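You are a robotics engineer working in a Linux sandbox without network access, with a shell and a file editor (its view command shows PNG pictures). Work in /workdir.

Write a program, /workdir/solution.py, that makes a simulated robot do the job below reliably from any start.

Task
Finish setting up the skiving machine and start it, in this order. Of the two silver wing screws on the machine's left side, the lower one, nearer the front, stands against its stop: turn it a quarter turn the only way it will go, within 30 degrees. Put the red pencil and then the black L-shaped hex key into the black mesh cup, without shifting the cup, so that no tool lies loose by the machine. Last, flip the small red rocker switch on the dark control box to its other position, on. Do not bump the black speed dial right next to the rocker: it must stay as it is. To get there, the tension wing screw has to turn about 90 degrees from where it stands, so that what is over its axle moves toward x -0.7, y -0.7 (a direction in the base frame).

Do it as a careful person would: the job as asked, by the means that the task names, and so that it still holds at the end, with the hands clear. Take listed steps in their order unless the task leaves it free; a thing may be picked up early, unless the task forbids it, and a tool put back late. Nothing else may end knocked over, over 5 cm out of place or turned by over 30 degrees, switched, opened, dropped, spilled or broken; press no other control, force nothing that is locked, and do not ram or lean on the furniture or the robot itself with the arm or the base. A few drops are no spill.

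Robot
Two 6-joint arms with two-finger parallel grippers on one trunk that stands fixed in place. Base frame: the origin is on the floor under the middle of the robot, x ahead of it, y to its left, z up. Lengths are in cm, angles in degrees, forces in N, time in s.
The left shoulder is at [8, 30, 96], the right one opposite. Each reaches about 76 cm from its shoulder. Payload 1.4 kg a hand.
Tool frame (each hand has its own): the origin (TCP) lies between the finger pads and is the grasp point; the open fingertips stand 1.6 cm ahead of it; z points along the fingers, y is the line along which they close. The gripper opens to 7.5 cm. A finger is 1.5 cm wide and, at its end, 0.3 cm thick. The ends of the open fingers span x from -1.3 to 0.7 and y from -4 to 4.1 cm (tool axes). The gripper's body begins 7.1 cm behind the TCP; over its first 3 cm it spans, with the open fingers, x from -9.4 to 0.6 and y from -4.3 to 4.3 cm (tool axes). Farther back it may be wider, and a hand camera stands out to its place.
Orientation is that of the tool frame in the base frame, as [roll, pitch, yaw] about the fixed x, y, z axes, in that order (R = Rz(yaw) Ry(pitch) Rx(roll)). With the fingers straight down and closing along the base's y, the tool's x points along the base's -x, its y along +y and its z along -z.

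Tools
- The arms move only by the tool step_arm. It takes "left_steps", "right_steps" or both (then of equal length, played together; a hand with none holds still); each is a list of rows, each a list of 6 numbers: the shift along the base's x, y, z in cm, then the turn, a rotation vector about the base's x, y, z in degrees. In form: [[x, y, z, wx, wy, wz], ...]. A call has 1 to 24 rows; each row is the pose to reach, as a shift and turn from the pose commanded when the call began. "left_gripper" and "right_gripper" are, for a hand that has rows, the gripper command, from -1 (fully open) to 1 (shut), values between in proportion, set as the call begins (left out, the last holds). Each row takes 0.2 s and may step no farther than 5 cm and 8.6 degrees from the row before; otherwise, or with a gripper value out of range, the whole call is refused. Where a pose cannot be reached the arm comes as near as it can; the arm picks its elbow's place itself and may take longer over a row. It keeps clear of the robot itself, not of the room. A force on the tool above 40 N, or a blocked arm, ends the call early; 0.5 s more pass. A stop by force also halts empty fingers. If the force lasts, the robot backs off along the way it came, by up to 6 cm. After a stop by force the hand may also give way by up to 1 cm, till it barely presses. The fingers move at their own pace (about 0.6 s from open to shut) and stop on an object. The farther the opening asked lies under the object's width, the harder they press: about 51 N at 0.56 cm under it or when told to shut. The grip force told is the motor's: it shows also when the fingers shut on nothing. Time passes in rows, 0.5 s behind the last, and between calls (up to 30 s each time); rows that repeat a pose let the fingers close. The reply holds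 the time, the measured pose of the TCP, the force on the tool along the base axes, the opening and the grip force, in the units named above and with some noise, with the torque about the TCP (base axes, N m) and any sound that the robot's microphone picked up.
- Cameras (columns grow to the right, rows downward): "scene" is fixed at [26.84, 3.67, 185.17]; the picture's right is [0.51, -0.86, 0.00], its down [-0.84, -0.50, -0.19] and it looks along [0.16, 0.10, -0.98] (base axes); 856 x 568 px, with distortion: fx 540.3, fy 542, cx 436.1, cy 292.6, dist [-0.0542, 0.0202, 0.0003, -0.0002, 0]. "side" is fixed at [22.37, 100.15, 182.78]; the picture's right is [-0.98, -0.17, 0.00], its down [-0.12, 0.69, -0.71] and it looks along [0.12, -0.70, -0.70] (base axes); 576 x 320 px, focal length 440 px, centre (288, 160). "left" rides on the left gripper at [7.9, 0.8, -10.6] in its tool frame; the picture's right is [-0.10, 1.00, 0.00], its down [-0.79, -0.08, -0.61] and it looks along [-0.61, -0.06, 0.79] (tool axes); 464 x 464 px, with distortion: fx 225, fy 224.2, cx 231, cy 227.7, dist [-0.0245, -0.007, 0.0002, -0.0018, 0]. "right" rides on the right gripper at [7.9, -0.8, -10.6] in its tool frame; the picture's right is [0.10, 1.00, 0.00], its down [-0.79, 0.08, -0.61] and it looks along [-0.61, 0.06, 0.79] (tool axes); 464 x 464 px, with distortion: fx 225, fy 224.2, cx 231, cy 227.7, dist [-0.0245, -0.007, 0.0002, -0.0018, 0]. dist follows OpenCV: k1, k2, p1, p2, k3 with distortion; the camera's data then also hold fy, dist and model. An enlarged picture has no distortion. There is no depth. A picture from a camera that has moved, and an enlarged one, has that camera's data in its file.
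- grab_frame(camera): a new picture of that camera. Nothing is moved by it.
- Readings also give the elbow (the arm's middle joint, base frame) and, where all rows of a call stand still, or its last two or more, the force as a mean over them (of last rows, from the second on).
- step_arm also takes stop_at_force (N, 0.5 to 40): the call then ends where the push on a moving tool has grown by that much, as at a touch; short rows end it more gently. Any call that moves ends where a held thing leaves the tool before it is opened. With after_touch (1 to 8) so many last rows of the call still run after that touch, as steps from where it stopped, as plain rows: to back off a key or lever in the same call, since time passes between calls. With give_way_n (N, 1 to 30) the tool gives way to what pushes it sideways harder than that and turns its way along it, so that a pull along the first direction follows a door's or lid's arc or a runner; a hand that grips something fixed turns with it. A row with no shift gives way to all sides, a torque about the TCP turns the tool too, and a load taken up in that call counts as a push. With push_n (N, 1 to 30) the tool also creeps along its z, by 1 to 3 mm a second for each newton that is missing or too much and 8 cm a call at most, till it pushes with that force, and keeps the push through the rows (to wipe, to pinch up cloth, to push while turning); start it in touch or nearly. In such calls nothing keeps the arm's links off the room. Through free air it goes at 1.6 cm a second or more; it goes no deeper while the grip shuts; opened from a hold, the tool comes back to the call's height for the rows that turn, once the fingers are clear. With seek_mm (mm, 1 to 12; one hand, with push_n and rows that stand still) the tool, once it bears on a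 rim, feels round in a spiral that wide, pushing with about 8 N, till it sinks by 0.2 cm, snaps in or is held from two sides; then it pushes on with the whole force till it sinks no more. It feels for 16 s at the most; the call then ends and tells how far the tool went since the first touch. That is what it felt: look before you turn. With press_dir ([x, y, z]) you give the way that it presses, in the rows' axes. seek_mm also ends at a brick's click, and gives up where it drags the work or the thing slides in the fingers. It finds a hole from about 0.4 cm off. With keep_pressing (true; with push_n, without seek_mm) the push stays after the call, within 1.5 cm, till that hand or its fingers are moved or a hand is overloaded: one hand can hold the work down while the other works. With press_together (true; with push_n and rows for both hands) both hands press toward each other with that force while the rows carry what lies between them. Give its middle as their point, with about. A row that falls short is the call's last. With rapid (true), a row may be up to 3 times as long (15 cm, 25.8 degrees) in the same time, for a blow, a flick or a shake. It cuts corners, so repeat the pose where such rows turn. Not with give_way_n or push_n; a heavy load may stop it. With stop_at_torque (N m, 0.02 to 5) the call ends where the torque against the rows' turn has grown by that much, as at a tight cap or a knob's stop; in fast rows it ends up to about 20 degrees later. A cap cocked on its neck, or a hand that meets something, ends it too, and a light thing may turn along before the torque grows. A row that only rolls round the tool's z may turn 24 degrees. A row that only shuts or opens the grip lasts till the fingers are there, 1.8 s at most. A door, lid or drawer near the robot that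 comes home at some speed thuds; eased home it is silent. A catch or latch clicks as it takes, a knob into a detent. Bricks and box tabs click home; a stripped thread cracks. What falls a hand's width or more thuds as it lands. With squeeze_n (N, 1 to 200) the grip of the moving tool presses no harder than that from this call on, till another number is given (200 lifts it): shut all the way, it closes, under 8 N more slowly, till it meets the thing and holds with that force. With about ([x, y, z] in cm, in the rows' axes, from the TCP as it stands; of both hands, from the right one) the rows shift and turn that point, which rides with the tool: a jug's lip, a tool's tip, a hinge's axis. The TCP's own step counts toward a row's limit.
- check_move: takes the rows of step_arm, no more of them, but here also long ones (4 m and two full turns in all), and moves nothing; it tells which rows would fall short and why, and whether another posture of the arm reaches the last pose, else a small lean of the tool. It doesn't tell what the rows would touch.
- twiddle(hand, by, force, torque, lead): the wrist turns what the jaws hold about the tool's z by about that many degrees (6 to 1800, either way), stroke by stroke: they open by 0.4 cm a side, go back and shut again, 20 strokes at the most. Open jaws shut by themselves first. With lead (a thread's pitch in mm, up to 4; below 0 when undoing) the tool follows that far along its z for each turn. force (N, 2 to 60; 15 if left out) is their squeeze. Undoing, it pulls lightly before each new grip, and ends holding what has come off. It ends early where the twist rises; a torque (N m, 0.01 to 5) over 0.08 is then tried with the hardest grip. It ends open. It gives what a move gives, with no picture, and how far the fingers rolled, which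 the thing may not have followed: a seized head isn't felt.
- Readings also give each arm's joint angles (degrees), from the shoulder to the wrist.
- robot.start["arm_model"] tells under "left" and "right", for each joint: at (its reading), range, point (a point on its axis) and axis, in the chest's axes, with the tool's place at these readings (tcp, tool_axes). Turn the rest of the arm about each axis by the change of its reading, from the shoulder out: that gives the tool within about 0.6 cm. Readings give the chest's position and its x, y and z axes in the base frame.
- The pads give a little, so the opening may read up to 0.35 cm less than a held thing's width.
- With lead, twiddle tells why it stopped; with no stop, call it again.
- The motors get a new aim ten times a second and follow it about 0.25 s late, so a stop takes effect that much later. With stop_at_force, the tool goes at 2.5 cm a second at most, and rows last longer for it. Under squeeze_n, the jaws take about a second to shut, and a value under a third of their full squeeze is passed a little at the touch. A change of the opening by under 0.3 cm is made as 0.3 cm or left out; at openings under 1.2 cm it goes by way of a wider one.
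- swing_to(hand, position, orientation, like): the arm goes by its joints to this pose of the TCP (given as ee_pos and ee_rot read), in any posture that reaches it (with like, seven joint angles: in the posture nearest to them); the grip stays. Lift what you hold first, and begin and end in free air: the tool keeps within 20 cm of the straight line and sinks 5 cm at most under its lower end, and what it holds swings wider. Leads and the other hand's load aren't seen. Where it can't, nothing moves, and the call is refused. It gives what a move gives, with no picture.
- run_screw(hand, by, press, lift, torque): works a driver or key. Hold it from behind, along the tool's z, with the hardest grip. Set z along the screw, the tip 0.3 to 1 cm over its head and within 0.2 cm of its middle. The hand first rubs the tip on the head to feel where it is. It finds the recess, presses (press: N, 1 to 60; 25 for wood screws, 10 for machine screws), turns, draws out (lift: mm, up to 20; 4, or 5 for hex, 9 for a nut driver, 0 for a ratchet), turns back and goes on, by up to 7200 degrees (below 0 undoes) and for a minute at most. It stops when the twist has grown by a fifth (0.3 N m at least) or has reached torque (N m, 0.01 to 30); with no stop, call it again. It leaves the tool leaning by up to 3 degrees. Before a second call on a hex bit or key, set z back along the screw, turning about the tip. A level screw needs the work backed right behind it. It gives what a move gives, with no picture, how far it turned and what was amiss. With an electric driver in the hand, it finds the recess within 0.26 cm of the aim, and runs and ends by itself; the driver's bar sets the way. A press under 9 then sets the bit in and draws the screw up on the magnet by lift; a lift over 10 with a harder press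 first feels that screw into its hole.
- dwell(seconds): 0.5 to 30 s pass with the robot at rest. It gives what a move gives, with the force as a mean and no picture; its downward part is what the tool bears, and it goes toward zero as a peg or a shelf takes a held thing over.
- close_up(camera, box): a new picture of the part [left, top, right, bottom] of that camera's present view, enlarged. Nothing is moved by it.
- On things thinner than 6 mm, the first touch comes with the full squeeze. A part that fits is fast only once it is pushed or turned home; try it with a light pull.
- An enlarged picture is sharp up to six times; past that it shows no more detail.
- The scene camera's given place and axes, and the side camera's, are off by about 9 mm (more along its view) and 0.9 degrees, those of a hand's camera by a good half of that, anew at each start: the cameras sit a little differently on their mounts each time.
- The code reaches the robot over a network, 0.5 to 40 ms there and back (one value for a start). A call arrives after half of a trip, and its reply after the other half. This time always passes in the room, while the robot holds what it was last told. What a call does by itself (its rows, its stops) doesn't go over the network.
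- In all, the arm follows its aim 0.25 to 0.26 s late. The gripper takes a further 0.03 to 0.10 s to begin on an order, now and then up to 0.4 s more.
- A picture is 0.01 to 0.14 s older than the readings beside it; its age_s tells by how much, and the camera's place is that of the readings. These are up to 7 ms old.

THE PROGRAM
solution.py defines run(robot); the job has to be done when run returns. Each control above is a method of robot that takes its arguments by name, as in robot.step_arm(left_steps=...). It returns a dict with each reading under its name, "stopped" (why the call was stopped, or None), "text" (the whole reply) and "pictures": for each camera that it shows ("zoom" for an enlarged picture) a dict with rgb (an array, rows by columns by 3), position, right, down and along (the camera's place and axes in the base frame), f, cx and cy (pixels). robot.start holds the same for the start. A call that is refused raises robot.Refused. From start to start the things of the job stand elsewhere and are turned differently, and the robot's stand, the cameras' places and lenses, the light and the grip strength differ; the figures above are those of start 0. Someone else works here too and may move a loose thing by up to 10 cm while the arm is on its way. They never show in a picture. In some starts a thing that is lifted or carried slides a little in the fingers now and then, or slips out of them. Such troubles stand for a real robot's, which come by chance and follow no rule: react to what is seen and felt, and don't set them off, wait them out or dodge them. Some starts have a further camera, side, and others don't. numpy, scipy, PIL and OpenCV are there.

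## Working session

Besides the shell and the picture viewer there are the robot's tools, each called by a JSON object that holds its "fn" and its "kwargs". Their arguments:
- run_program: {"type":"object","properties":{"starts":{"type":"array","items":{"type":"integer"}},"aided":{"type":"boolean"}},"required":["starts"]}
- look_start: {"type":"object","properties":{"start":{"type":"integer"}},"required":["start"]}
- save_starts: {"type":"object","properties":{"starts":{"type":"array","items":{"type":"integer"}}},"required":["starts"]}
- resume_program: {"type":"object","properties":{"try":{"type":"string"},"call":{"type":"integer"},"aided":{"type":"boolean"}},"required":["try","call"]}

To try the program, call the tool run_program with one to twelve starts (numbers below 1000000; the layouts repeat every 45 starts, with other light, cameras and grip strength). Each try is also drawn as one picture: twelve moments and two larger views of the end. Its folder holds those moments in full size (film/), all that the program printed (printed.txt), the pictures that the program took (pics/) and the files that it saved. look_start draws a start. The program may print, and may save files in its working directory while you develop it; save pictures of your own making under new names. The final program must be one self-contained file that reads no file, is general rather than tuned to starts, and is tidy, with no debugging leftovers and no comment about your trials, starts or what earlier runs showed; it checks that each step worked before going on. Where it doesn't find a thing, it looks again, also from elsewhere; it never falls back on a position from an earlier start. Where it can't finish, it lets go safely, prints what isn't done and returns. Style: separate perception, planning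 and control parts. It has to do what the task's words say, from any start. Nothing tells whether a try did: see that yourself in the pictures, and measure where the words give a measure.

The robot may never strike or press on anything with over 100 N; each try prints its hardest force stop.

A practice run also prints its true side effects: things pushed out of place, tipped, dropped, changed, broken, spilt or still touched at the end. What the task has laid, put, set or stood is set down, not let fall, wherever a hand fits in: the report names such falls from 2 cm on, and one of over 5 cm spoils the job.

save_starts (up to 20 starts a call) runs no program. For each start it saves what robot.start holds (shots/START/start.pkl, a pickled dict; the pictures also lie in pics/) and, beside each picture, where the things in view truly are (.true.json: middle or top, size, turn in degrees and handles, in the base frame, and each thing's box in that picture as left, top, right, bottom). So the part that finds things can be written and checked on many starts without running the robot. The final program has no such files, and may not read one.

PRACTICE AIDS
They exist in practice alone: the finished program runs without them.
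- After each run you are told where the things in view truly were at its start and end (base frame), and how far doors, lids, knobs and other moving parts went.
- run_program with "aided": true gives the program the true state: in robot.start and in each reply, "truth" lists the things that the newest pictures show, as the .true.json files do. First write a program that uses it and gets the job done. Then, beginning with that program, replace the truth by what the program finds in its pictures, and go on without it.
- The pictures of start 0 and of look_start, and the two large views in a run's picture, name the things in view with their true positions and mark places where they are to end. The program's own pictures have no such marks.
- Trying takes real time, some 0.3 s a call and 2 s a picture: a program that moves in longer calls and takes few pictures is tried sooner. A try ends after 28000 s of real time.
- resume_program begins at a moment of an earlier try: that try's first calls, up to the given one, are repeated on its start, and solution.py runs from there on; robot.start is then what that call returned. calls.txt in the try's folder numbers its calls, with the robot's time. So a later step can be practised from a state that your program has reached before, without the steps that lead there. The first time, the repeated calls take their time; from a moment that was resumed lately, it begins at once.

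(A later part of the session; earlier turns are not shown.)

```bash
cd /workdir; sed -n '/put_away hex key/,/press_rocker/p' runs/039_start49/trace.txt | cut -c1-260; head -20 runs/039_start51/trace.txt | cut -c1-200
```

```text
168  > put_away hex key
172   spot L hex key = <[21.6 -3.3 78.2] 13> (0.94 0.97) T[21.9, -0.6, 78.2] 14.0 0 [78.0, 78.5]
176   spot R hex key = <[21.9 -1.9 78.2] 11> (0.98) T[21.9, -0.6, 78.2] 14.0 0 [78.0, 78.5]
178   spot R cup = <[ 31.1 -13.2  78.9] 0> (80/0.87) T[32.0, -12.1, 82.9] -1.0 0 
178   plan_handling hex key = (L [  2.2   0.    0.  -10.    0.    0. ] <[37.3 -0.2 78.2] 119> 4.77) 
178   > pick_up L hex key [  2.2   0.    0.  -10.    0.    0. ]
182    spot L hex key = <[20.9 -3.5 78.2] 8> (0.96) T[21.9, -0.6, 78.2] 14.0 0 [78.0, 78.5]
184    spot L hex key = <[20.8 -3.6 78.2] 10> (0.97) T[21.9, -0.6, 78.2] 14.0 0 [78.0, 78.5]
186     STOP left hand out of reach, approached as far as the arm can: row 6 (row 6: the arm would meet the robot's body; short by 0.6 cm and 0.0 degrees) <[23.5 -3.3 80.5] 10> aim-[-0.2  0.1 -0.1] w3.18 F[-1.   0.9  1.2]
186    come_down L <[23.3 -3.1 79.5] 10> = None <[23.5 -3.3 80.5] 10> aim-[-0.2  0.1 -0.1] w3.18 F[-1.   0.9  1.2]
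187    STOP left hand out of reach, approached as far as the arm can: row 1 (row 1: the arm would meet the robot's body; short by 0.7 cm and 0.0 degrees) <[23.5 -3.4 80.7] 10> aim-[-0.3  0.2 -0.3] w0.0 F[ 0.7 -0.4  2.5]
188     !! measure_load the hex key is not between the fingers
188    !! pick_up the hex key is not between the fingers
188   setback the hex key is not between the fingers
188   > recover L hex key
199   spot R hex key = <[21.9 -2.2 78.2] 14> (0.98) T[21.9, -1.0, 78.2] 15.0 0 [78.0, 78.5]
201   spot R cup = <[ 31.1 -13.1  79. ] 0> (78/0.85) T[32.0, -12.1, 82.9] -1.0 0 
201   plan_handling hex key = (L [  2.2   0.    0.  -10.    0.    0. ] <[29.6  8.6 78.2] 131> 4.51) 
201   > pick_up L hex key [  2.2   0.    0.  -10.    0.    0. ]
205    spot L hex key = <[21.  -3.9 78.2] 12> (0.98) T[21.9, -1.0, 78.2] 15.0 0 [78.0, 78.5]
207    spot L hex key = <[20.8 -3.9 78.2] 11> (0.96) T[21.9, -1.0, 78.2] 15.0 0 [78.0, 78.5]
209     STOP left hand out of reach, approached as far as the arm can: row 6 (row 6: the arm would meet the robot's body; short by 0.9 cm and 0.0 degrees) <[23.5 -3.7 80.5] 11> aim-[-0.2  0.3 -0.1] w3.22 F[ 0.  -0.1  2.3]
209    come_down L <[23.2 -3.4 79.5] 11> = None <[23.5 -3.7 80.5] 11> aim-[-0.2  0.3 -0.1] w3.22 F[ 0.  -0.1  2.3]
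210    STOP left hand out of reach, approached as far as the arm can: row 1 (row 1: the arm would meet the robot's body; short by 0.7 cm and 0.0 degrees) <[23.4 -3.6 80.3] 11> aim-[-0.1  0.1  0. ] w0.82 F[ 1.3 -3.3  0.3]
211     !! measure_load the hex key is not between the fingers
211    !! pick_up the hex key is not between the fingers
211   setback the hex key is not between the fingers
211   > recover L hex key
212    > lay_down L hex key <[20.8 -3.9 78.2] 11>
216      STOP left hand out of reach, approached as far as the arm can: row 6 (row 6: the arm would meet the robot's body; short by 0.7 cm and 0.0 degrees) <[23.3 -3.6 80.3] 10> aim-[-0.   0.2 -0.2] w0.48 F[-0.6  1.4  2.3]
216     come_down L <[23.2 -3.4 79.5] 11> = None <[23.3 -3.6 80.3] 10> aim-[-0.   0.2 -0.2] w0.48 F[-0.6  1.4  2.3]
226   spot R hex key = <[21.8 -2.5 78.2] 11> (0.97) T[21.9, -1.2, 78.2] 13.0 0 [78.0, 78.5]
228   spot R cup = <[ 31.  -13.1  78.9] 0> (76/0.83) T[32.0, -12.1, 82.9] -1.0 0 
228   plan_handling hex key = (R [  2.2   0.  180.    0.   14.    0. ] <[36.6 -2.7 78.2] -38> 4.89) 
228   > pick_up R hex key [  2.2   0.  180.    0.   14.    0. ]
230    spot R hex key = <[21.8 -2.8 78.2] 11> (0.97) T[21.9, -1.2, 78.2] 13.0 0 [78.0, 78.5]
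232    spot R hex key = <[22.  -2.7 78.2] 11> (0.98) T[21.9, -1.2, 78.2] 13.0 0 [78.0, 78.5]
235    come_down R <[24.2 -2.3 79.5] -155> = None <[24.2 -2.3 80.3] -155> aim-[-0.3 -0.4  0. ] w3.2 F[-0.7 -1.7 -0.7]
237    measure_load R hex key = 0.00  ((-2.00 0.00) (-15.00 0.00)) T[21.9, -1.9, 78.4] 26.0 3 [78.0, 78.8] <[24.3 -2.3 80.3] -156> aim-[-0.4 -0.4 -0.6] w0.48 F[-0.6 -1.4  3.4]
239    measure_load R hex key = 0.00  ((-2.00 0.00) (-15.00 0.00)) T[21.8, -2.1, 90.3] 26.0 3 [89.8, 90.8] <[24.1 -2.7 92.3] -155> aim-[-0.2 -0.   0.7] w0.48 F[ 1.   0.4 -2.5]
239   > lay_down R hex key <[36.6 -2.7 78.2] -38>
245    come_down R <[38.4 -4.  79.5] 142> = None <[38.1 -4.1 80.3] 142> aim-[ 0.1 -0.2  0.1] w0.48 F[ 1.4  1.7 -0.7]
252   spot R hex key = <[36.5 -2.4 78.2] -37> (0.88) T[37.6, -0.6, 78.2] -36.0 0 [78.0, 78.5]
255   spot R cup = <[ 31.  -13.2  78.8] 0> (79/0.86) T[32.0, -12.1, 82.9] -1.0 0 
255   plan_handling hex key = (R [-3.5  0.   0.  30.   0.   0. ] None 2.29) 
255   > pick_up R hex key [-3.5  0.   0.  30.   0.   0. ]
258    spot R hex key = <[36.4 -2.7 78.2] -38> (0.98) T[37.6, -0.6, 78.2] -36.0 0 [78.0, 78.5]
260    spot R hex key = <[36.6 -2.2 78.2] -38> (0.97) T[37.6, -0.6, 78.2] -36.0 0 [78.0, 78.5]
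265    come_down R <[33.2  0.4 79.3] -38> = None <[33.2  0.5 80.8] -37> aim-[ 0.1 -0.1 -1. ] w3.18 F[-0.8  1.4  0.1]
267    measure_load R hex key = 0.48  ((-0.55 0.94) (-0.50 0.94)) T[37.7, -0.5, 78.3] -36.0 0 [78.0, 78.5] <[33.2  0.5 80.7] -37> aim-[-0.  -0.1 -1.6] w0.43 F[-2.  -0.3  2.4]
269    measure_load R hex key = 0.00  ((0.00 0.96)) T[37.7, -0.4, 90.2] -36.0 1 [89.9, 90.5] <[33.2  0.3 92.8] -36> aim-[ 0.   0.1 -0. ] w0.43 F[ 0.4  0.3 -2.4]
269   > insert R hex key
273    spot R cup = <[ 31.2 -12.8  79.3] 0> (64/0.70) T[32.0, -12.1, 82.9] -1.0 0 
273     insertion (<[ 29.  -12.7  90.8] 155> 9.80 3.18) dip 34.0 gap 2.0
280     measure_load R hex key = 0.00  ((-1.00 0.99)) T[30.8, -12.4, 95.0] 98.0 87 [90.0, 100.0] <[ 28.9 -12.6 100.6] 156> aim-[ 0.1 -0.1 -0. ] w0.43 F[-1.3  2.9  1.7]
287    lower_into_cup R hex key = True ((21/0.88 [ 0.  -0.2 -0.4]) (25/0.89 [ 0.2 -0.2 -0.5]) (28/0.78 [ 0.3 -0.1 -0.6]) (32/0.74 [ 0.3  0.1 -0.5])) T[30.9, -12.8, 85.3] 96.0 88 [80.3, 90.4] T[32.0, -12.1, 82.9] -1.0 0 
294    spot R cup = <[ 31.  -12.9  78.9] 0> (72/0.80) T[32.0, -12.0, 82.9] -1.0 0 
297    spot R cup = <[ 31.1 -13.2  79. ] 0> (75/0.83) T[32.0, -12.0, 82.9] -1.0 0 
298   look_into_cup hex key = True (0.97 0.87 0.95) [1.2 1.3 7.5] T[33.1, -10.7, 85.5] -108.0 124 [78.2, 92.8] T[32.0, -12.0, 82.9] -1.0 0 
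298  > press_rocker 1.30
25  look_at_wings = 4 ((4 1.02 0.65)) T[75.9, 14.5, 83.3] -180.0
25  > ratchet 90
25   plan_stroke <[77.8 14.6 83.5] -0> = (-28 15 24) 
31   plan_stroke <[77.9 14.5 83.4] 0> = (-28 15 24) 
34   plan_stroke <[78.  14.4 83.4] -0> = (-28 15 24) 
41   !! ratchet the fingers are not on the collar
47  look_at_wings = 16 ((16 1.05 0.57)) T[75.9, 14.5, 83.3] -169.6
47  > ratchet 78.00
47   plan_stroke <[77.9 14.5 83.4] -0> = (-28 15 24) 
53   plan_stroke <[77.9 14.4 83.4] -0> = (-28 15 24) 
56   plan_stroke <[78.  14.4 83.4] -0> = (-28 15 24) 
111  look_at_wings = 106 ((106 1.23 0.61)) T[75.9, 14.5, 83.3] -80.4
130  spot R control box = <[ 52.7 -33.9  77.7] -0> (43/0.52) T[53.2, -32.3, 83.1] 9.0
132  spot R control box = <[ 52.  -33.9  78.3] -1> (42/0.50) T[53.2, -32.3, 83.1] 9.0
135  spot R cup = <[42.  -8.1 77.6] 0> (56/0.74) T[41.9, -7.5, 82.9] -8.0 0 
137  spot R cup = <[41.8 -8.4 78. ] 0> (79/0.86) T[41.9, -7.5, 82.9] -8.0 0 
137  > put_away pencil
141   spot L pencil = <[35.1 12.3 78.4] 2> (0.62 0.80) T[34.1, 13.8, 78.4] 8.0 0 [78.0, 78.8]
143   spot L pencil = <[35.3 12.6 78.4] 8> (0.99) T[34.1, 13.8, 78.4] 8.0 0 [78.0, 78.8]
146   spot R cup = <[41.8 -8.4 78. ] 0> (78/0.85) T[41.9, -7.5, 82.9] -8.0 0 
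```

```bash
cd /workdir && ls && cat mk.sh && wc -l src/*.py dev/harness.py && cat src/a_geometry.py
```

```text
__pycache__
dev
mk.sh
pics
runs
shots
solution.py
src
start0
v
#!/bin/sh
# mk.sh PARTS...: library + harness + dev parts -> solution.py
cd /workdir; cat src/*.py dev/harness.py $(for p in "$@"; do echo dev/$p.py; done) > solution.py; python3 -m py_compile solution.py
  212 src/a_geometry.py
  112 src/b0_models.py
  478 src/b_perception.py
  345 src/c_planning.py
  151 src/d_control.py
  592 src/e_job.py
   97 dev/harness.py
 1987 total
"""Finishes setting up the skiving machine and starts it.

The left hand turns the tension wing screw, the pencil and the hex key are put
into the mesh cup, and the rocker is pressed to ON. Everything is found with
the hand cameras, and looked at again from close by before it is touched.

Lengths are in cm and angles in degrees. A pose is a 4 x 4 matrix, and most
functions also take stacks of poses.
"""
import itertools
from collections import namedtuple
from contextlib import suppress
from functools import cached_property, partial

import cv2
import numpy as np
from scipy.optimize import least_squares
from scipy.spatial.transform import Rotation


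class Failure(Exception):
    """A step of the job cannot be completed."""


class Setback(Failure):
    """An attempt has gone wrong, and another may be made."""


# =============================================================================
# Geometry and kinematics
# =============================================================================

X, Y, Z = np.eye(3)
RANDOM = np.random.default_rng(0)


def shift(offset):
    offset = np.asarray(offset, float)
    pose = np.tile(np.eye(4), offset.shape[:-1] + (1, 1))
    pose[..., :3, 3] = offset
    return pose


def turn(axis, angle=1.0):
    """The rotation by the rotation vector axis * angle."""
    vector = np.asarray(axis, float) * np.asarray(angle, float)[..., None]
    pose = shift(np.zeros_like(vector))
    matrices = Rotation.from_rotvec(vector.reshape(-1, 3), degrees=True).as_matrix()
    pose[..., :3, :3] = matrices.reshape(vector.shape[:-1] + (3, 3))
    return pose


def rotation_vector(pose):
    return Rotation.from_matrix(pose[..., :3, :3]).as_rotvec(degrees=True)


def disturbance(values):
    """The pose for six values: a shift and a rotation vector."""
    return shift(values[..., :3]) @ turn(values[..., 3:])


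def scatter(count, spreads):
    """Random disturbances, of about those six sizes and many of them smaller."""
    return disturbance(RANDOM.normal(size=(count, 6)) * spreads * RANDOM.uniform(0.3, 1.3, (count, 1)))


def six_values(pose):
    return np.concatenate([origin(pose), rotation_vector(pose)], axis=-1)


def inverse(pose):
    return np.linalg.inv(pose)


def origin(pose):
    return pose[..., :3, 3]


def transform(pose, points):
    """Points given in the frame of a pose (or of each of a stack), in the parent frame."""
    points = np.asarray(points, float)
    if points.ndim == 1:
        return pose[..., :3, :3] @ points + origin(pose)
    return points @ np.swapaxes(pose[..., :3, :3], -1, -2) + pose[..., None, :3, 3]


def length(vectors):
    return np.linalg.norm(vectors, axis=-1)


def unit(vectors):
    return vectors / np.maximum(length(vectors), 1e-9)[..., None]


def heading(vector):
    return np.degrees(np.arctan2(vector[..., 1], vector[..., 0]))


def wrapped(angle, period=360):
    return (angle + period / 2) % period - period / 2


def combinations(*values):
    """One array per argument; together they run through all combinations."""
    return [grid.ravel() for grid in np.meshgrid(*values, indexing="ij")]


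def attitude(azimuth, dip, roll):
    """The fingers point along azimuth, dip below level; at roll 0 the camera hangs underneath."""
    return turn(Z, azimuth) @ turn(Y, 90 + np.asarray(dip)) @ turn(Z, roll)


def upright(pose, height=0.0):
    """The pose set level, with the point at that height over its origin kept in place."""
    return shift(transform(pose, height * Z) - height * Z) @ turn(Z, heading(pose[:3, 0]))


def between(start, end, fractions):
    """Poses on the straight way from start to end."""
    fractions = np.asarray(fractions, float)
    poses = turn(rotation_vector(end @ inverse(start)), fractions) @ start
    poses[..., :3, 3] = origin(start) + fractions[..., None] * (origin(end) - origin(start))
    return poses


def pose_distance(a, b):
    """The greater of the shift between poses and their turn, with 2 degrees counted as 1 cm."""
    return np.maximum(length(origin(a) - origin(b)), length(rotation_vector(b @ inverse(a))) / 2)


class Kinematics:
    """One arm: base yaw, shoulder, elbow, wrist pitch, wrist yaw and wrist roll."""

    SHOULDER_OFFSET, UPPER_ARM, FOREARM, FOREARM_BEND, WRIST = 2.0, 26.4, 25.22, 13.76, 7.4
    TOOL = np.array([4.4, 0.0, 16.63])
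    LOWEST = np.array([-148, -88, 22, -88, 2, -118])
    HIGHEST = np.array([173, 118, 175, 88, 178, 118])
    STIFFNESS = np.array([8000, 8000, 8000, 1000, 1000, 1000])  # N cm per radian

    def __init__(self, hand):
        self.side = 1 if hand == "left" else -1
        self.base = np.array([6.0, 30.0 * self.side, 96.0])
        self.camera = np.array([7.9, 0.8 * self.side, -10.6])
        self.offsets = np.zeros(6)  # true joint angles less those that the motors read

    def links(self, joints):
        """The poses of the upper arm, the forearm, the wrist and the tool."""
        yaw, shoulder, elbow, pitch, sideways, roll = np.moveaxis(np.asarray(joints, float), -1, 0)
        upper = (shift(self.base) @ turn(Z, -self.side * yaw)
                 @ shift(self.SHOULDER_OFFSET * X) @ turn(Y, shoulder))
        fore = upper @ shift(self.UPPER_ARM * Z) @ turn(Y, elbow)
        wrist = fore @ shift(transform(turn(Y, -self.FOREARM_BEND), self.FOREARM * Z)) @ turn(Y, pitch)
        tool = (wrist @ shift(self.WRIST * Z) @ turn(X, -self.side * (sideways - 90))
                @ turn(Z, -self.side * roll) @ shift(self.TOOL))
        return upper, fore, wrist, tool

    def tool(self, joints):
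        return self.links(joints)[-1]

    def joints(self, poses):
        """The joint angles for tool poses; a pose out of reach gives an elbow below its limit."""
        centre = transform(poses, -self.TOOL) - self.base
        yaw = heading(centre)
        local = turn(Z, -yaw) @ poses
        sideways = np.degrees(np.arcsin(np.clip(local[..., 1, 2], -1, 1)))
        total = np.arctan2(local[..., 0, 2], local[..., 2, 2]) % (2 * np.pi)
        roll = heading((turn(X, sideways) @ turn(Y, -np.degrees(total)) @ local)[..., 0])
        out = length(centre[..., :2]) - self.SHOULDER_OFFSET - self.WRIST * np.sin(total)
        up = centre[..., 2] - self.WRIST * np.cos(total)
        first, second = self.UPPER_ARM, self.FOREARM
        bend = np.arccos(np.clip((out**2 + up**2 - first**2 - second**2) / (2 * first * second), -1, 1))
        lean = np.arctan2(out, up) - np.arctan2(second * np.sin(bend), first + second * np.cos(bend))
        shoulder, elbow = np.degrees(lean), np.degrees(bend) + self.FOREARM_BEND
        pitch = wrapped(np.degrees(total) - shoulder - elbow)
        return np.stack([-self.side * yaw, shoulder, elbow, pitch,
                         90 + self.side * sideways, -self.side * roll], axis=-1)

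    def slack(self, joints):
        """How far the joint nearest to a limit is from it."""
        lowest, highest = self.LOWEST + np.maximum(self.offsets, 0), self.HIGHEST + np.minimum(self.offsets, 0)
        return np.minimum(joints - lowest, highest - joints).min(axis=-1)

    def lead(self, joints, point, force):
        """How far the soft joints must be commanded ahead for a point of the hand to push with a force."""
        nudge = 0.01
        moves = transform(self.tool(joints + nudge * np.eye(6)), point) - transform(self.tool(joints), point)
        return np.degrees(moves @ force / np.radians(nudge) / self.STIFFNESS)

    def offset(self, poses, offsets):
        """Where tool poses come to lie when the joints are changed by offsets."""
        return self.tool(self.joints(poses) + offsets)

    def hand_balls(self, opening):
        """Balls (x, y, z, radius) that cover the gripper and its camera, in the tool frame."""
        finger = [(0.35, 0.15, 1.3, 0.35), (-0.3, 0.15, 1.3, 0.35), (0.2, 0.25, 0.2, 0.5), (-1.3, 0.25, 0.2, 0.5)]
        finger += [(x, 0.35, -1.4, 0.7) for x in (0.0, -1.4, -2.8)]
        finger += [(x, 0.7, -3.3, 1.0) for x in (-0.2, -2.3, -4.4)]
        finger += [(x, 1.1, -5.8, 1.45) for x in (-0.5, -3.1, -5.7, -8.3)]
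        balls = [(x, side * (opening / 2 + y), z, r) for x, y, z, r in finger for side in (1, -1)]
        balls += [(x, y, -7.8, 1.2) for x in (-0.2, -3.0, -5.8, -8.6) for y in (-3.5, 0.0, 3.5)]
        balls += [(-4.4, 0.0, z, 3.2) for z in (-10.6, -13.6, -16.6)] + [(-8.2, 0.0, -9.6, 1.8)]
        balls += [(x, 0.1 * x * self.side, -12.1, r) for x, r in ((0.5, 1.0), (3.0, 1.0), (5.5, 1.0), (8.9, 1.9))]
        return np.array(balls)

    def balls(self, joints, hand_balls):
        """The centres and radii of balls that cover the forearm, the wrist and the hand."""
        _, fore, wrist, tool = self.links(joints)
        on_fore = np.array([(-6.0, 0.0, z, 4.0) for z in (3, 8, 13, 18, 22)])
        on_wrist = np.array([(0, 0, 0, 4.0), (-4, 0, 3, 3.5), (-4, 0, 7.4, 3.7), (-7.5, 0, 7.4, 3.7)])
        parts = ((fore, on_fore), (wrist, on_wrist), (tool, hand_balls))
        centres = np.concatenate([transform(pose, part[:, :3]) for pose, part in parts], axis=-2)
        return centres, np.concatenate([part[:, 3] for _, part in parts])
```

```bash
cd /workdir && cat src/b0_models.py && cat dev/harness.py && cat dev/res.py
```

```text
# =============================================================================
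# The shapes of the things
# =============================================================================

BENCH = 78.0

# The machine's frame has its origin on the tension screw's axle, x toward the back and y to the left.
# Each of its edges is given by two ends (in 0.1 mm); seen from the first, the brighter side is on the right.
MACHINE_EDGES = np.array("""
-1203  -192  221 -1434  -171   27    -795  -183  542  -671  -184  546    -204  -185 -480   -29  -183 -481
  -42  -204  329   -41  -165   38       7  -158 -536  -199  -171 -531      38  -179  186    32  -217  410
-1604  -443 -459 -1624  -222 -516   -1154  -168 -489  -924  -336 -484    -941  -344 -469 -1090  -253 -473
 -932  -329 -524  -769  -381 -521    -909  -274  507 -1031  -280  397    -885  -320  545  -751  -321  554
 -836  -348   26  -833  -350 -265    -836  -334  193  -835  -334   56    -834  -349 -223  -829  -354 -451
 -727  -363 -528  -903  -323 -533    -712  -393 -481  -435  -380 -485    -495  -385 -476  -320  -313 -479
 -384  -378 -464  -579  -411 -464    -370  -362 -492  -229  -196 -479    -241  -181 -527  -430  -363 -542
  -47  -267  236   -48  -238  -61     -43  -291  514   -45  -211  378     -43  -473  625   -45  -274  509
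   27  -197 -477   136  -278 -474      31  -254  484    26  -394  603     123  -266 -473   208  -431 -468
-1426  -456 -487 -1618  -394 -478    -989  -496 -315  -982  -491   81    -651  -437 -341  -654  -434  188
 -640  -487  489   -65  -487  479    -582  -410 -466  -766  -404 -465    -502  -498  696  -369  -503  657
 -236  -485  639  -769  -491  616      12  -485  726   -72  -485  643     127  -456  104   135  -505 -113
  129  -521 -235   135  -551 -442     167  -455  263   167  -456  118     194  -485  545   406  -488  586
  221  -487  730     9  -488  723     250  -490  309   591  -489  312     268  -486  738   754  -484  740
  476  -478  342   278  -511  359     585  -591 -432   815  -590 -428     827  -601 -520   535  -597 -525
-1487  -530 -499 -1462  -953 -511     -96  -788 -458  -331  -790 -460     -92  -475  668   -77  -794  664
   18  -792  738    15  -497  736     128  -641  -45   130  -644 -360     177  -788 -455    12  -784 -455
  740  -495  758   744  -817  757    -929  -870 2039  -454  -975 2107    -502  -838  833    50  -838  833
 -497 -1022 2098  -953  -911 2029     -26  -840  830   462  -847  824   -1416 -1812 -490 -1425  -464 -492
 -680 -1108 1268  -501 -1112  880    -674 -1095 1915  -655 -1098 1449    -430 -1264 2331  -295 -1040 2334
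 -705 -1216 1608  -703 -1386 1619    -705 -1445 1548  -708 -1141 1547    -704 -1363 1780  -703 -1229 1777
 -703 -1218 1678  -703 -1411 1682    -666 -1357 1283  -653 -1098 1279    -593 -1472 2242  -597 -1109 2242
-1568 -1442 -526 -1551 -1662 -552   -1455 -1268 -511 -1447 -1873 -513   -1266 -1705  131 -1268 -1206  130
-1211 -1155  142 -1204 -1730  142    -695 -1468 1846  -699 -1463 1545    -655 -1519 1449  -666 -1516 1865
 -352 -1521 2266  -663 -1501 2221    -324 -1534 2337  -434 -1293 2330    -266 -1723  724  -284 -1278  738
 -233 -1578 2330  -452 -1355 2335   -1245 -1727  169 -1065 -1728  562   -1188 -1726  390  -906 -1729  686
-1005 -1728  629  -406 -1728  828    -666 -1725  739  -221 -1731  735   -1538 -2013  -53 -1542 -1827 -133
-1450 -1866  -72 -1458 -2045  -40     302 -1965 1450   332 -2012 1076   -1584 -2566  -66 -1568 -2405 -154
-1456 -2716 -504 -1456 -3118 -497   -1284 -2964   27 -1280 -2972 -272     872 -2381  753   871 -3649  764
-1416 -3836 -475 -1413 -2770 -484   -1291 -3374 -101 -1277 -3170 -100   -1281 -2979 -266 -1280 -3652 -263
-1273 -3661   18 -1277 -2938   19   -1463 -3449 -494 -1462 -3861 -491   -1276 -3663 -268 -1285 -3660   30
-1241 -3790  280 -1280 -3790 -261    -934 -3783  697 -1208 -3789  393     819 -3778  774  -772 -3782  757
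""".split(), float).reshape(-1, 2, 3) / 100
AXLE_HEIGHT = 5.3
MACHINE_MIDDLE = np.array([-4.0, -14.0, 5.0])
COLLAR, COLLAR_WIDTH = np.array([0.0, -0.26, 0.0]), 1.9
WING_SIDE = np.array([[(0.21, 0.55, 0.45), (0.21, 0.9, 0.85)], [(0.21, 0.9, 0.85), (0.21, 0.95, 1.2)]])
WING_EDGES = np.vstack([WING_SIDE[:, ::way] * (x, 1, z) for way, x, z in itertools.product((1, -1), repeat=3)])


def closed(corners):
    """The edges of a polygon."""
    return np.stack([corners, np.roll(corners, -1, axis=0)], axis=1)


def circle(radius, height, count=24):
    return transform(turn(Z, np.arange(count) * 360 / count), (radius, 0, height))


def rectangle(x0, x1, y0, y1, z):
    return np.array([(x0, y0, z), (x1, y0, z), (x1, y1, z), (x0, y1, z)], float)


# Points round the brass handle, which hides much of the machine from a hand at the screw.
HANDLE = transform(shift((-7.8, -2.5, 5.2)) @ turn(Y, -129), np.vstack([circle(0.75, z, 8) for z in (0, 8.3)]))

# The frames of the cup and of the control box lie on the bench: under the cup's middle, and under
# the rocker's pivot with x toward ON.
CUP_HEIGHT, CUP_RADIUS, CUP_BORE, CUP_FLOOR = 9.8, 4.0, 3.7, 0.3
CUP_RIM = np.vstack([circle(CUP_RADIUS, 9.68), circle(CUP_RADIUS - 0.03, CUP_HEIGHT)])
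CUP_BASE = np.vstack([circle(CUP_RADIUS, 0.0), circle(CUP_RADIUS, 0.9)])
CUP_WALL = np.vstack([circle(3.85, 1.0), circle(3.85, 9.0)])
CUP_BODY = np.vstack([circle(CUP_RADIUS, CUP_HEIGHT), circle(CUP_RADIUS, 9.05), circle(3.95, 0.0)])
CUP_MOUTH = closed(circle(CUP_BORE, 9.47)[::-1])
CUP_RINGS = np.vstack([closed(circle(CUP_RADIUS, 9.7)), closed(circle(CUP_RADIUS, 0.4)), CUP_MOUTH])

BOX_CORNERS = np.vstack([rectangle(-3.62, 4.8, -8.87, 3.1, z) for z in (0.2, 4.25)]
                        + [rectangle(-3.4, 4.6, -8.65, 2.9, 4.55)])
BOX_WITH_CABLES = np.vstack([BOX_CORNERS, rectangle(4, 25, -12, 5, 0)])
DIAL = np.array([-0.1, -5.1, 6.5])
ROCKER_PIVOT = np.array([0.0, 0.0, 4.9])
ROCKER_FACE = rectangle(-1.9, 1.9, -1.05, 1.05, 0.55)[::-1]
ROCKER_BODY = np.vstack([ROCKER_FACE, ROCKER_FACE - 0.65 * Z])
OFF, ON = -9, 9


def rocked(points, tilt):
    """Points of the rocker, in the frame of the box."""
    return transform(shift(ROCKER_PIVOT) @ turn(Y, tilt), points)


# A tool's frame is in the middle of its shaft, with x along it. Its body runs along the axes; it shows
# as a thin stroke of its colour along the strokes, and not along the gaps. The colour stops at the ends, and
# is unbroken for the inset before them. A hold is a place (x, y) and the way that the hand's camera faces;
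# the cup holds leave a long end free on that side.
Tool = namedtuple("Tool", "name radius colour axes strokes ends inset gaps cup_holds other_holds")
PENCIL = Tool("pencil", 0.38, "redness",
              axes=np.array([[(-8.6, 0, 0), (8.6, 0, 0)]]),
              strokes=np.array([[(-6.4, 0, 0), (0, 0, 0)], [(0, 0, 0), (6.4, 0, 0)]]),
              ends=np.array([[(-6.6, -0.2, 0), (-6.6, 0.2, 0)], [(6.6, -0.2, 0), (6.6, 0.2, 0)]]), inset=1.3,
              gaps=np.array([[(-10.5, 0, 0), (-8.9, 0, 0)], [(8.9, 0, 0), (10.5, 0, 0)]]),
              cup_holds=[(-2.0, 0, 0), (2.0, 0, 180)],
              other_holds=list(itertools.product((0, -3, 3, -6, 6), [0], (0, 180))))
KEY = Tool("hex key", 0.24, "darkness",
           axes=np.array([[(-4.65, 0, 0), (4.6, 0, 0)], [(4.6, 0, 0), (4.6, 3.35, 0)]]),
           strokes=np.array([[(-4.5, 0, 0), (-0.4, 0, 0)], [(-0.4, 0, 0), (3.9, 0, 0)], [(4.6, 0.7, 0), (4.6, 3.1, 0)]]),
           ends=np.array([[(4.84, 1.2, 0), (4.84, 3.0, 0)]]), inset=0.2,
           gaps=np.array([[(-6.2, 0, 0), (-5.0, 0, 0)], [(5.3, 0, 0), (6.5, 0, 0)],
                          [(4.6, 3.7, 0), (4.6, 4.9, 0)], [(4.6, -1.9, 0), (4.6, -0.7, 0)]]),
           cup_holds=[(-3.5, 0, 0)],
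           other_holds=[*itertools.product((0, 2.2, -3.5), [0], (0, 180)), (4.6, 2.4, 90), (4.6, 2.4, -90)])


import pickle,sys,time
LOG=[]; TRUTH={}
np.set_printoptions(precision=2,suppress=True,linewidth=200)
class Spy:
    "records everything"
    def __init__(s,robot):
        s.r=robot; s.start=robot.start; s.Refused=robot.Refused; s.tag=''; s.last=None; s.note(robot.start)
    def note(s,r):
        for t in r.get('truth') or []: TRUTH[t['name']]=t
    def __getattr__(s,name):
        f=getattr(s.r,name)
        def g(**kw):
            r=f(**kw); fr=sys._getframe(1); st=[]
            while fr: st.append(fr.f_code.co_name); fr=fr.f_back
            st=[n for n in st[::-1] if n!='g']
            e=dict(kind=name,tag=s.tag,kw=kw,r={k:v for k,v in r.items() if k!='pictures'},stack=st[st.index('run'):])
            if r.get('pictures'): e['pic']=list(r['pictures'].values())[0]; e['read']=s.last; s.note(r)
            else: s.last=e['r']
            for l in r['text'].splitlines():
                if l.startswith('heard'): say(l)
            LOG.append(e); return r
        return g
_look=Arm.look
JOB=[]
def look(self,*a,**k):
    p=_look(self,*a,**k); J=JOB[0]
    LOG[-1].update(camera=self.camera,tool=self.pose,clear=np.packbits(p.clear),opening=self.opening,seen=dict(J.seen),machine=J.calibration and J.machine,
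                   hold=tuple(J.hold) if len(self.load) else None); return p
Arm.look=look
_init=Job.__init__
def init(self,robot): _init(self,robot); JOB[:]=[self]
Job.__init__=init
_run=run
def run(robot):
    global RANDOM; RANDOM=np.random.default_rng(int(robot.start['pictures']['scene']['rgb'].sum()))
    try: (main if 'main' in globals() else _run)(Spy(robot))
    finally: pickle.dump(LOG,open('log.pkl','wb')); say('END cpu',round(time.process_time()),'t',LOG[-1]['r'].get('t'))
TRACE=open('trace.txt','w'); DEPTH=[0]
def say(*a): print(len(LOG),' '*DEPTH[0],*a,file=TRACE,flush=True)
def brief(v):
    if isinstance(v,np.ndarray) and v.shape==(4,4): return f'<{origin(v).round(1)} {heading(v[:3,0]):.0f}>'
    if isinstance(v,np.ndarray): return str(v.round(1))
    if isinstance(v,Arm): return v.hand[0].upper()
    if isinstance(v,Fit): return f'{v.found}/{v.share:.2f}'
    if hasattr(v,'name'): return v.name
    if isinstance(v,(tuple,list)): return '('+' '.join(map(brief,v))+')'
    if isinstance(v,(float,np.floating)): return f'{v:.2f}'
    return str(v)[:30]
def traced(cls,name,extra=None,enter=False,first=2):
    f=getattr(cls,name)
    def g(self,*a,**k):
        if enter: say('>',name,*map(brief,a))
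        DEPTH[0]+=1; n=len(DEBUG)
        try: r=f(self,*a,**k)
        except Failure as x: say('!!',name,x); raise
        finally: DEPTH[0]-=1
        if extra or not enter: say(name,*(() if enter else map(brief,a[:first])),'=',brief(r),extra(self,a,r,n) if extra else '')
        return r
    setattr(cls,name,g)
def tr(name):
    t=TRUTH.get({'cup':'pen pot','control box':'skiver switch','screw':'tension wing screw'}.get(name,name))
    return t and (f"T{t['centre']} {t['now']}" if 'now' in t else f"T{t['centre']} {t.get('yaw')} {t.get('tilt')} {t.get('foot_top_z') if name!='cup' else ''}")
def armstate(A): return f"{brief(A.pose)} aim-{(origin(A.aim)-origin(A.pose)).round(1)} w{A.opening} F{A.reading('force')}"
traced(Job,'spot',lambda s,a,r,n:f'{brief(DEBUG[n:])} {tr(a[1].name)}')
traced(Job,'look_into_cup',lambda s,a,r,n:f"{brief([d for d in DEBUG[n:] if not isinstance(d,Fit)])} {brief(s.in_cup and origin(s.in_cup[0].pose))} {tr('pencil')} {tr('cup')}")
traced(Job,'look_at_wings',lambda s,a,r,n:f"{brief(DEBUG[n:])} {tr('screw')}")
traced(Job,'look_at_rocker',lambda s,a,r,n:f"{brief(DEBUG[-1])} {tr('control box')}")
traced(Job,'measure_load',lambda s,a,r,n:f'{"SAG" if s.hold.sag>4 else ""} {brief(DEBUG[n:])} {tr(a[1].name)} {armstate(a[0])}')
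traced(Job,'plan_stroke'); traced(Job,'plan_handling',first=1); traced(Job,'come_down',lambda s,a,r,n:armstate(a[0]))
traced(Job,'lower_into_cup',lambda s,a,r,n:f"{brief([d for d in DEBUG[n:] if isinstance(d[0],Fit)])} {tr(a[1].name)} {tr('cup')}")
traced(Job,'plan_press',lambda s,a,r,n:r and f'dip {np.degrees(np.arcsin(-r.pose[2,2])):.0f}')
for n in ('ratchet','pick_up','insert','lay_down','put_away','recover','press_rocker'): traced(Job,n,enter=True)
_play=Arm.send
def play(self,*a,**k):
    try: r=_play(self,*a,**k)
    except Setback as x:
        if 'changed by as much' not in str(x): say('STOP',x,armstate(self))
        raise
    return r
Arm.send=play
traced(Arm,'press',lambda s,a,r,n:armstate(s))
_face=Job.face
def face(self,arm,target,*a,**k):
    r=_face(self,arm,target,*a,**k)
    if not r: say('no face',brief(arm),brief(target))
    return r
Job.face=face
_pi=Job.plan_insertion
def pi(self,arm,tool,held):
    r=_pi(self,arm,tool,held)
    if len(arm.load) and r: say('insertion',brief(r),'dip',np.degrees(np.arcsin(-r.pose[2,2])).round(),'gap',round(11.8-r.rise,1))
    return r
Job.plan_insertion=pi
_rw=read_wings
def read_wings(p,m): LOG[-1].update(tag=f'wing{len(LOG)}',M=m); return _rw(p,m)
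import glob,re,sys
for d in sorted(glob.glob(f'/workdir/runs/{sys.argv[1]}_start*')):
    T=open(d+'/trace.txt').read().splitlines()
    ev=[re.sub(r' +',' ',l)[:int(sys.argv[2]) if len(sys.argv)>2 else 90] for l in T if re.search(r'STOP|setback|SAG|no face|= None \(|look_into_cup.*= False|lower_into.*= False|thud|rocker = (None|-9)|!! (lay|recover|put|press|rat)',l)]
    print('==',d.split('/')[-1],T[-1].split('END')[-1],'wings',sum('look_at_wings' in l for l in T),'picks',sum('> pick_up' in l for l in T),'press',[re.search(r'press (\d+)',l)[1] for l in T if re.search(r' press \d+ = True',l)])
    for l in ev: print('   ',l)
```

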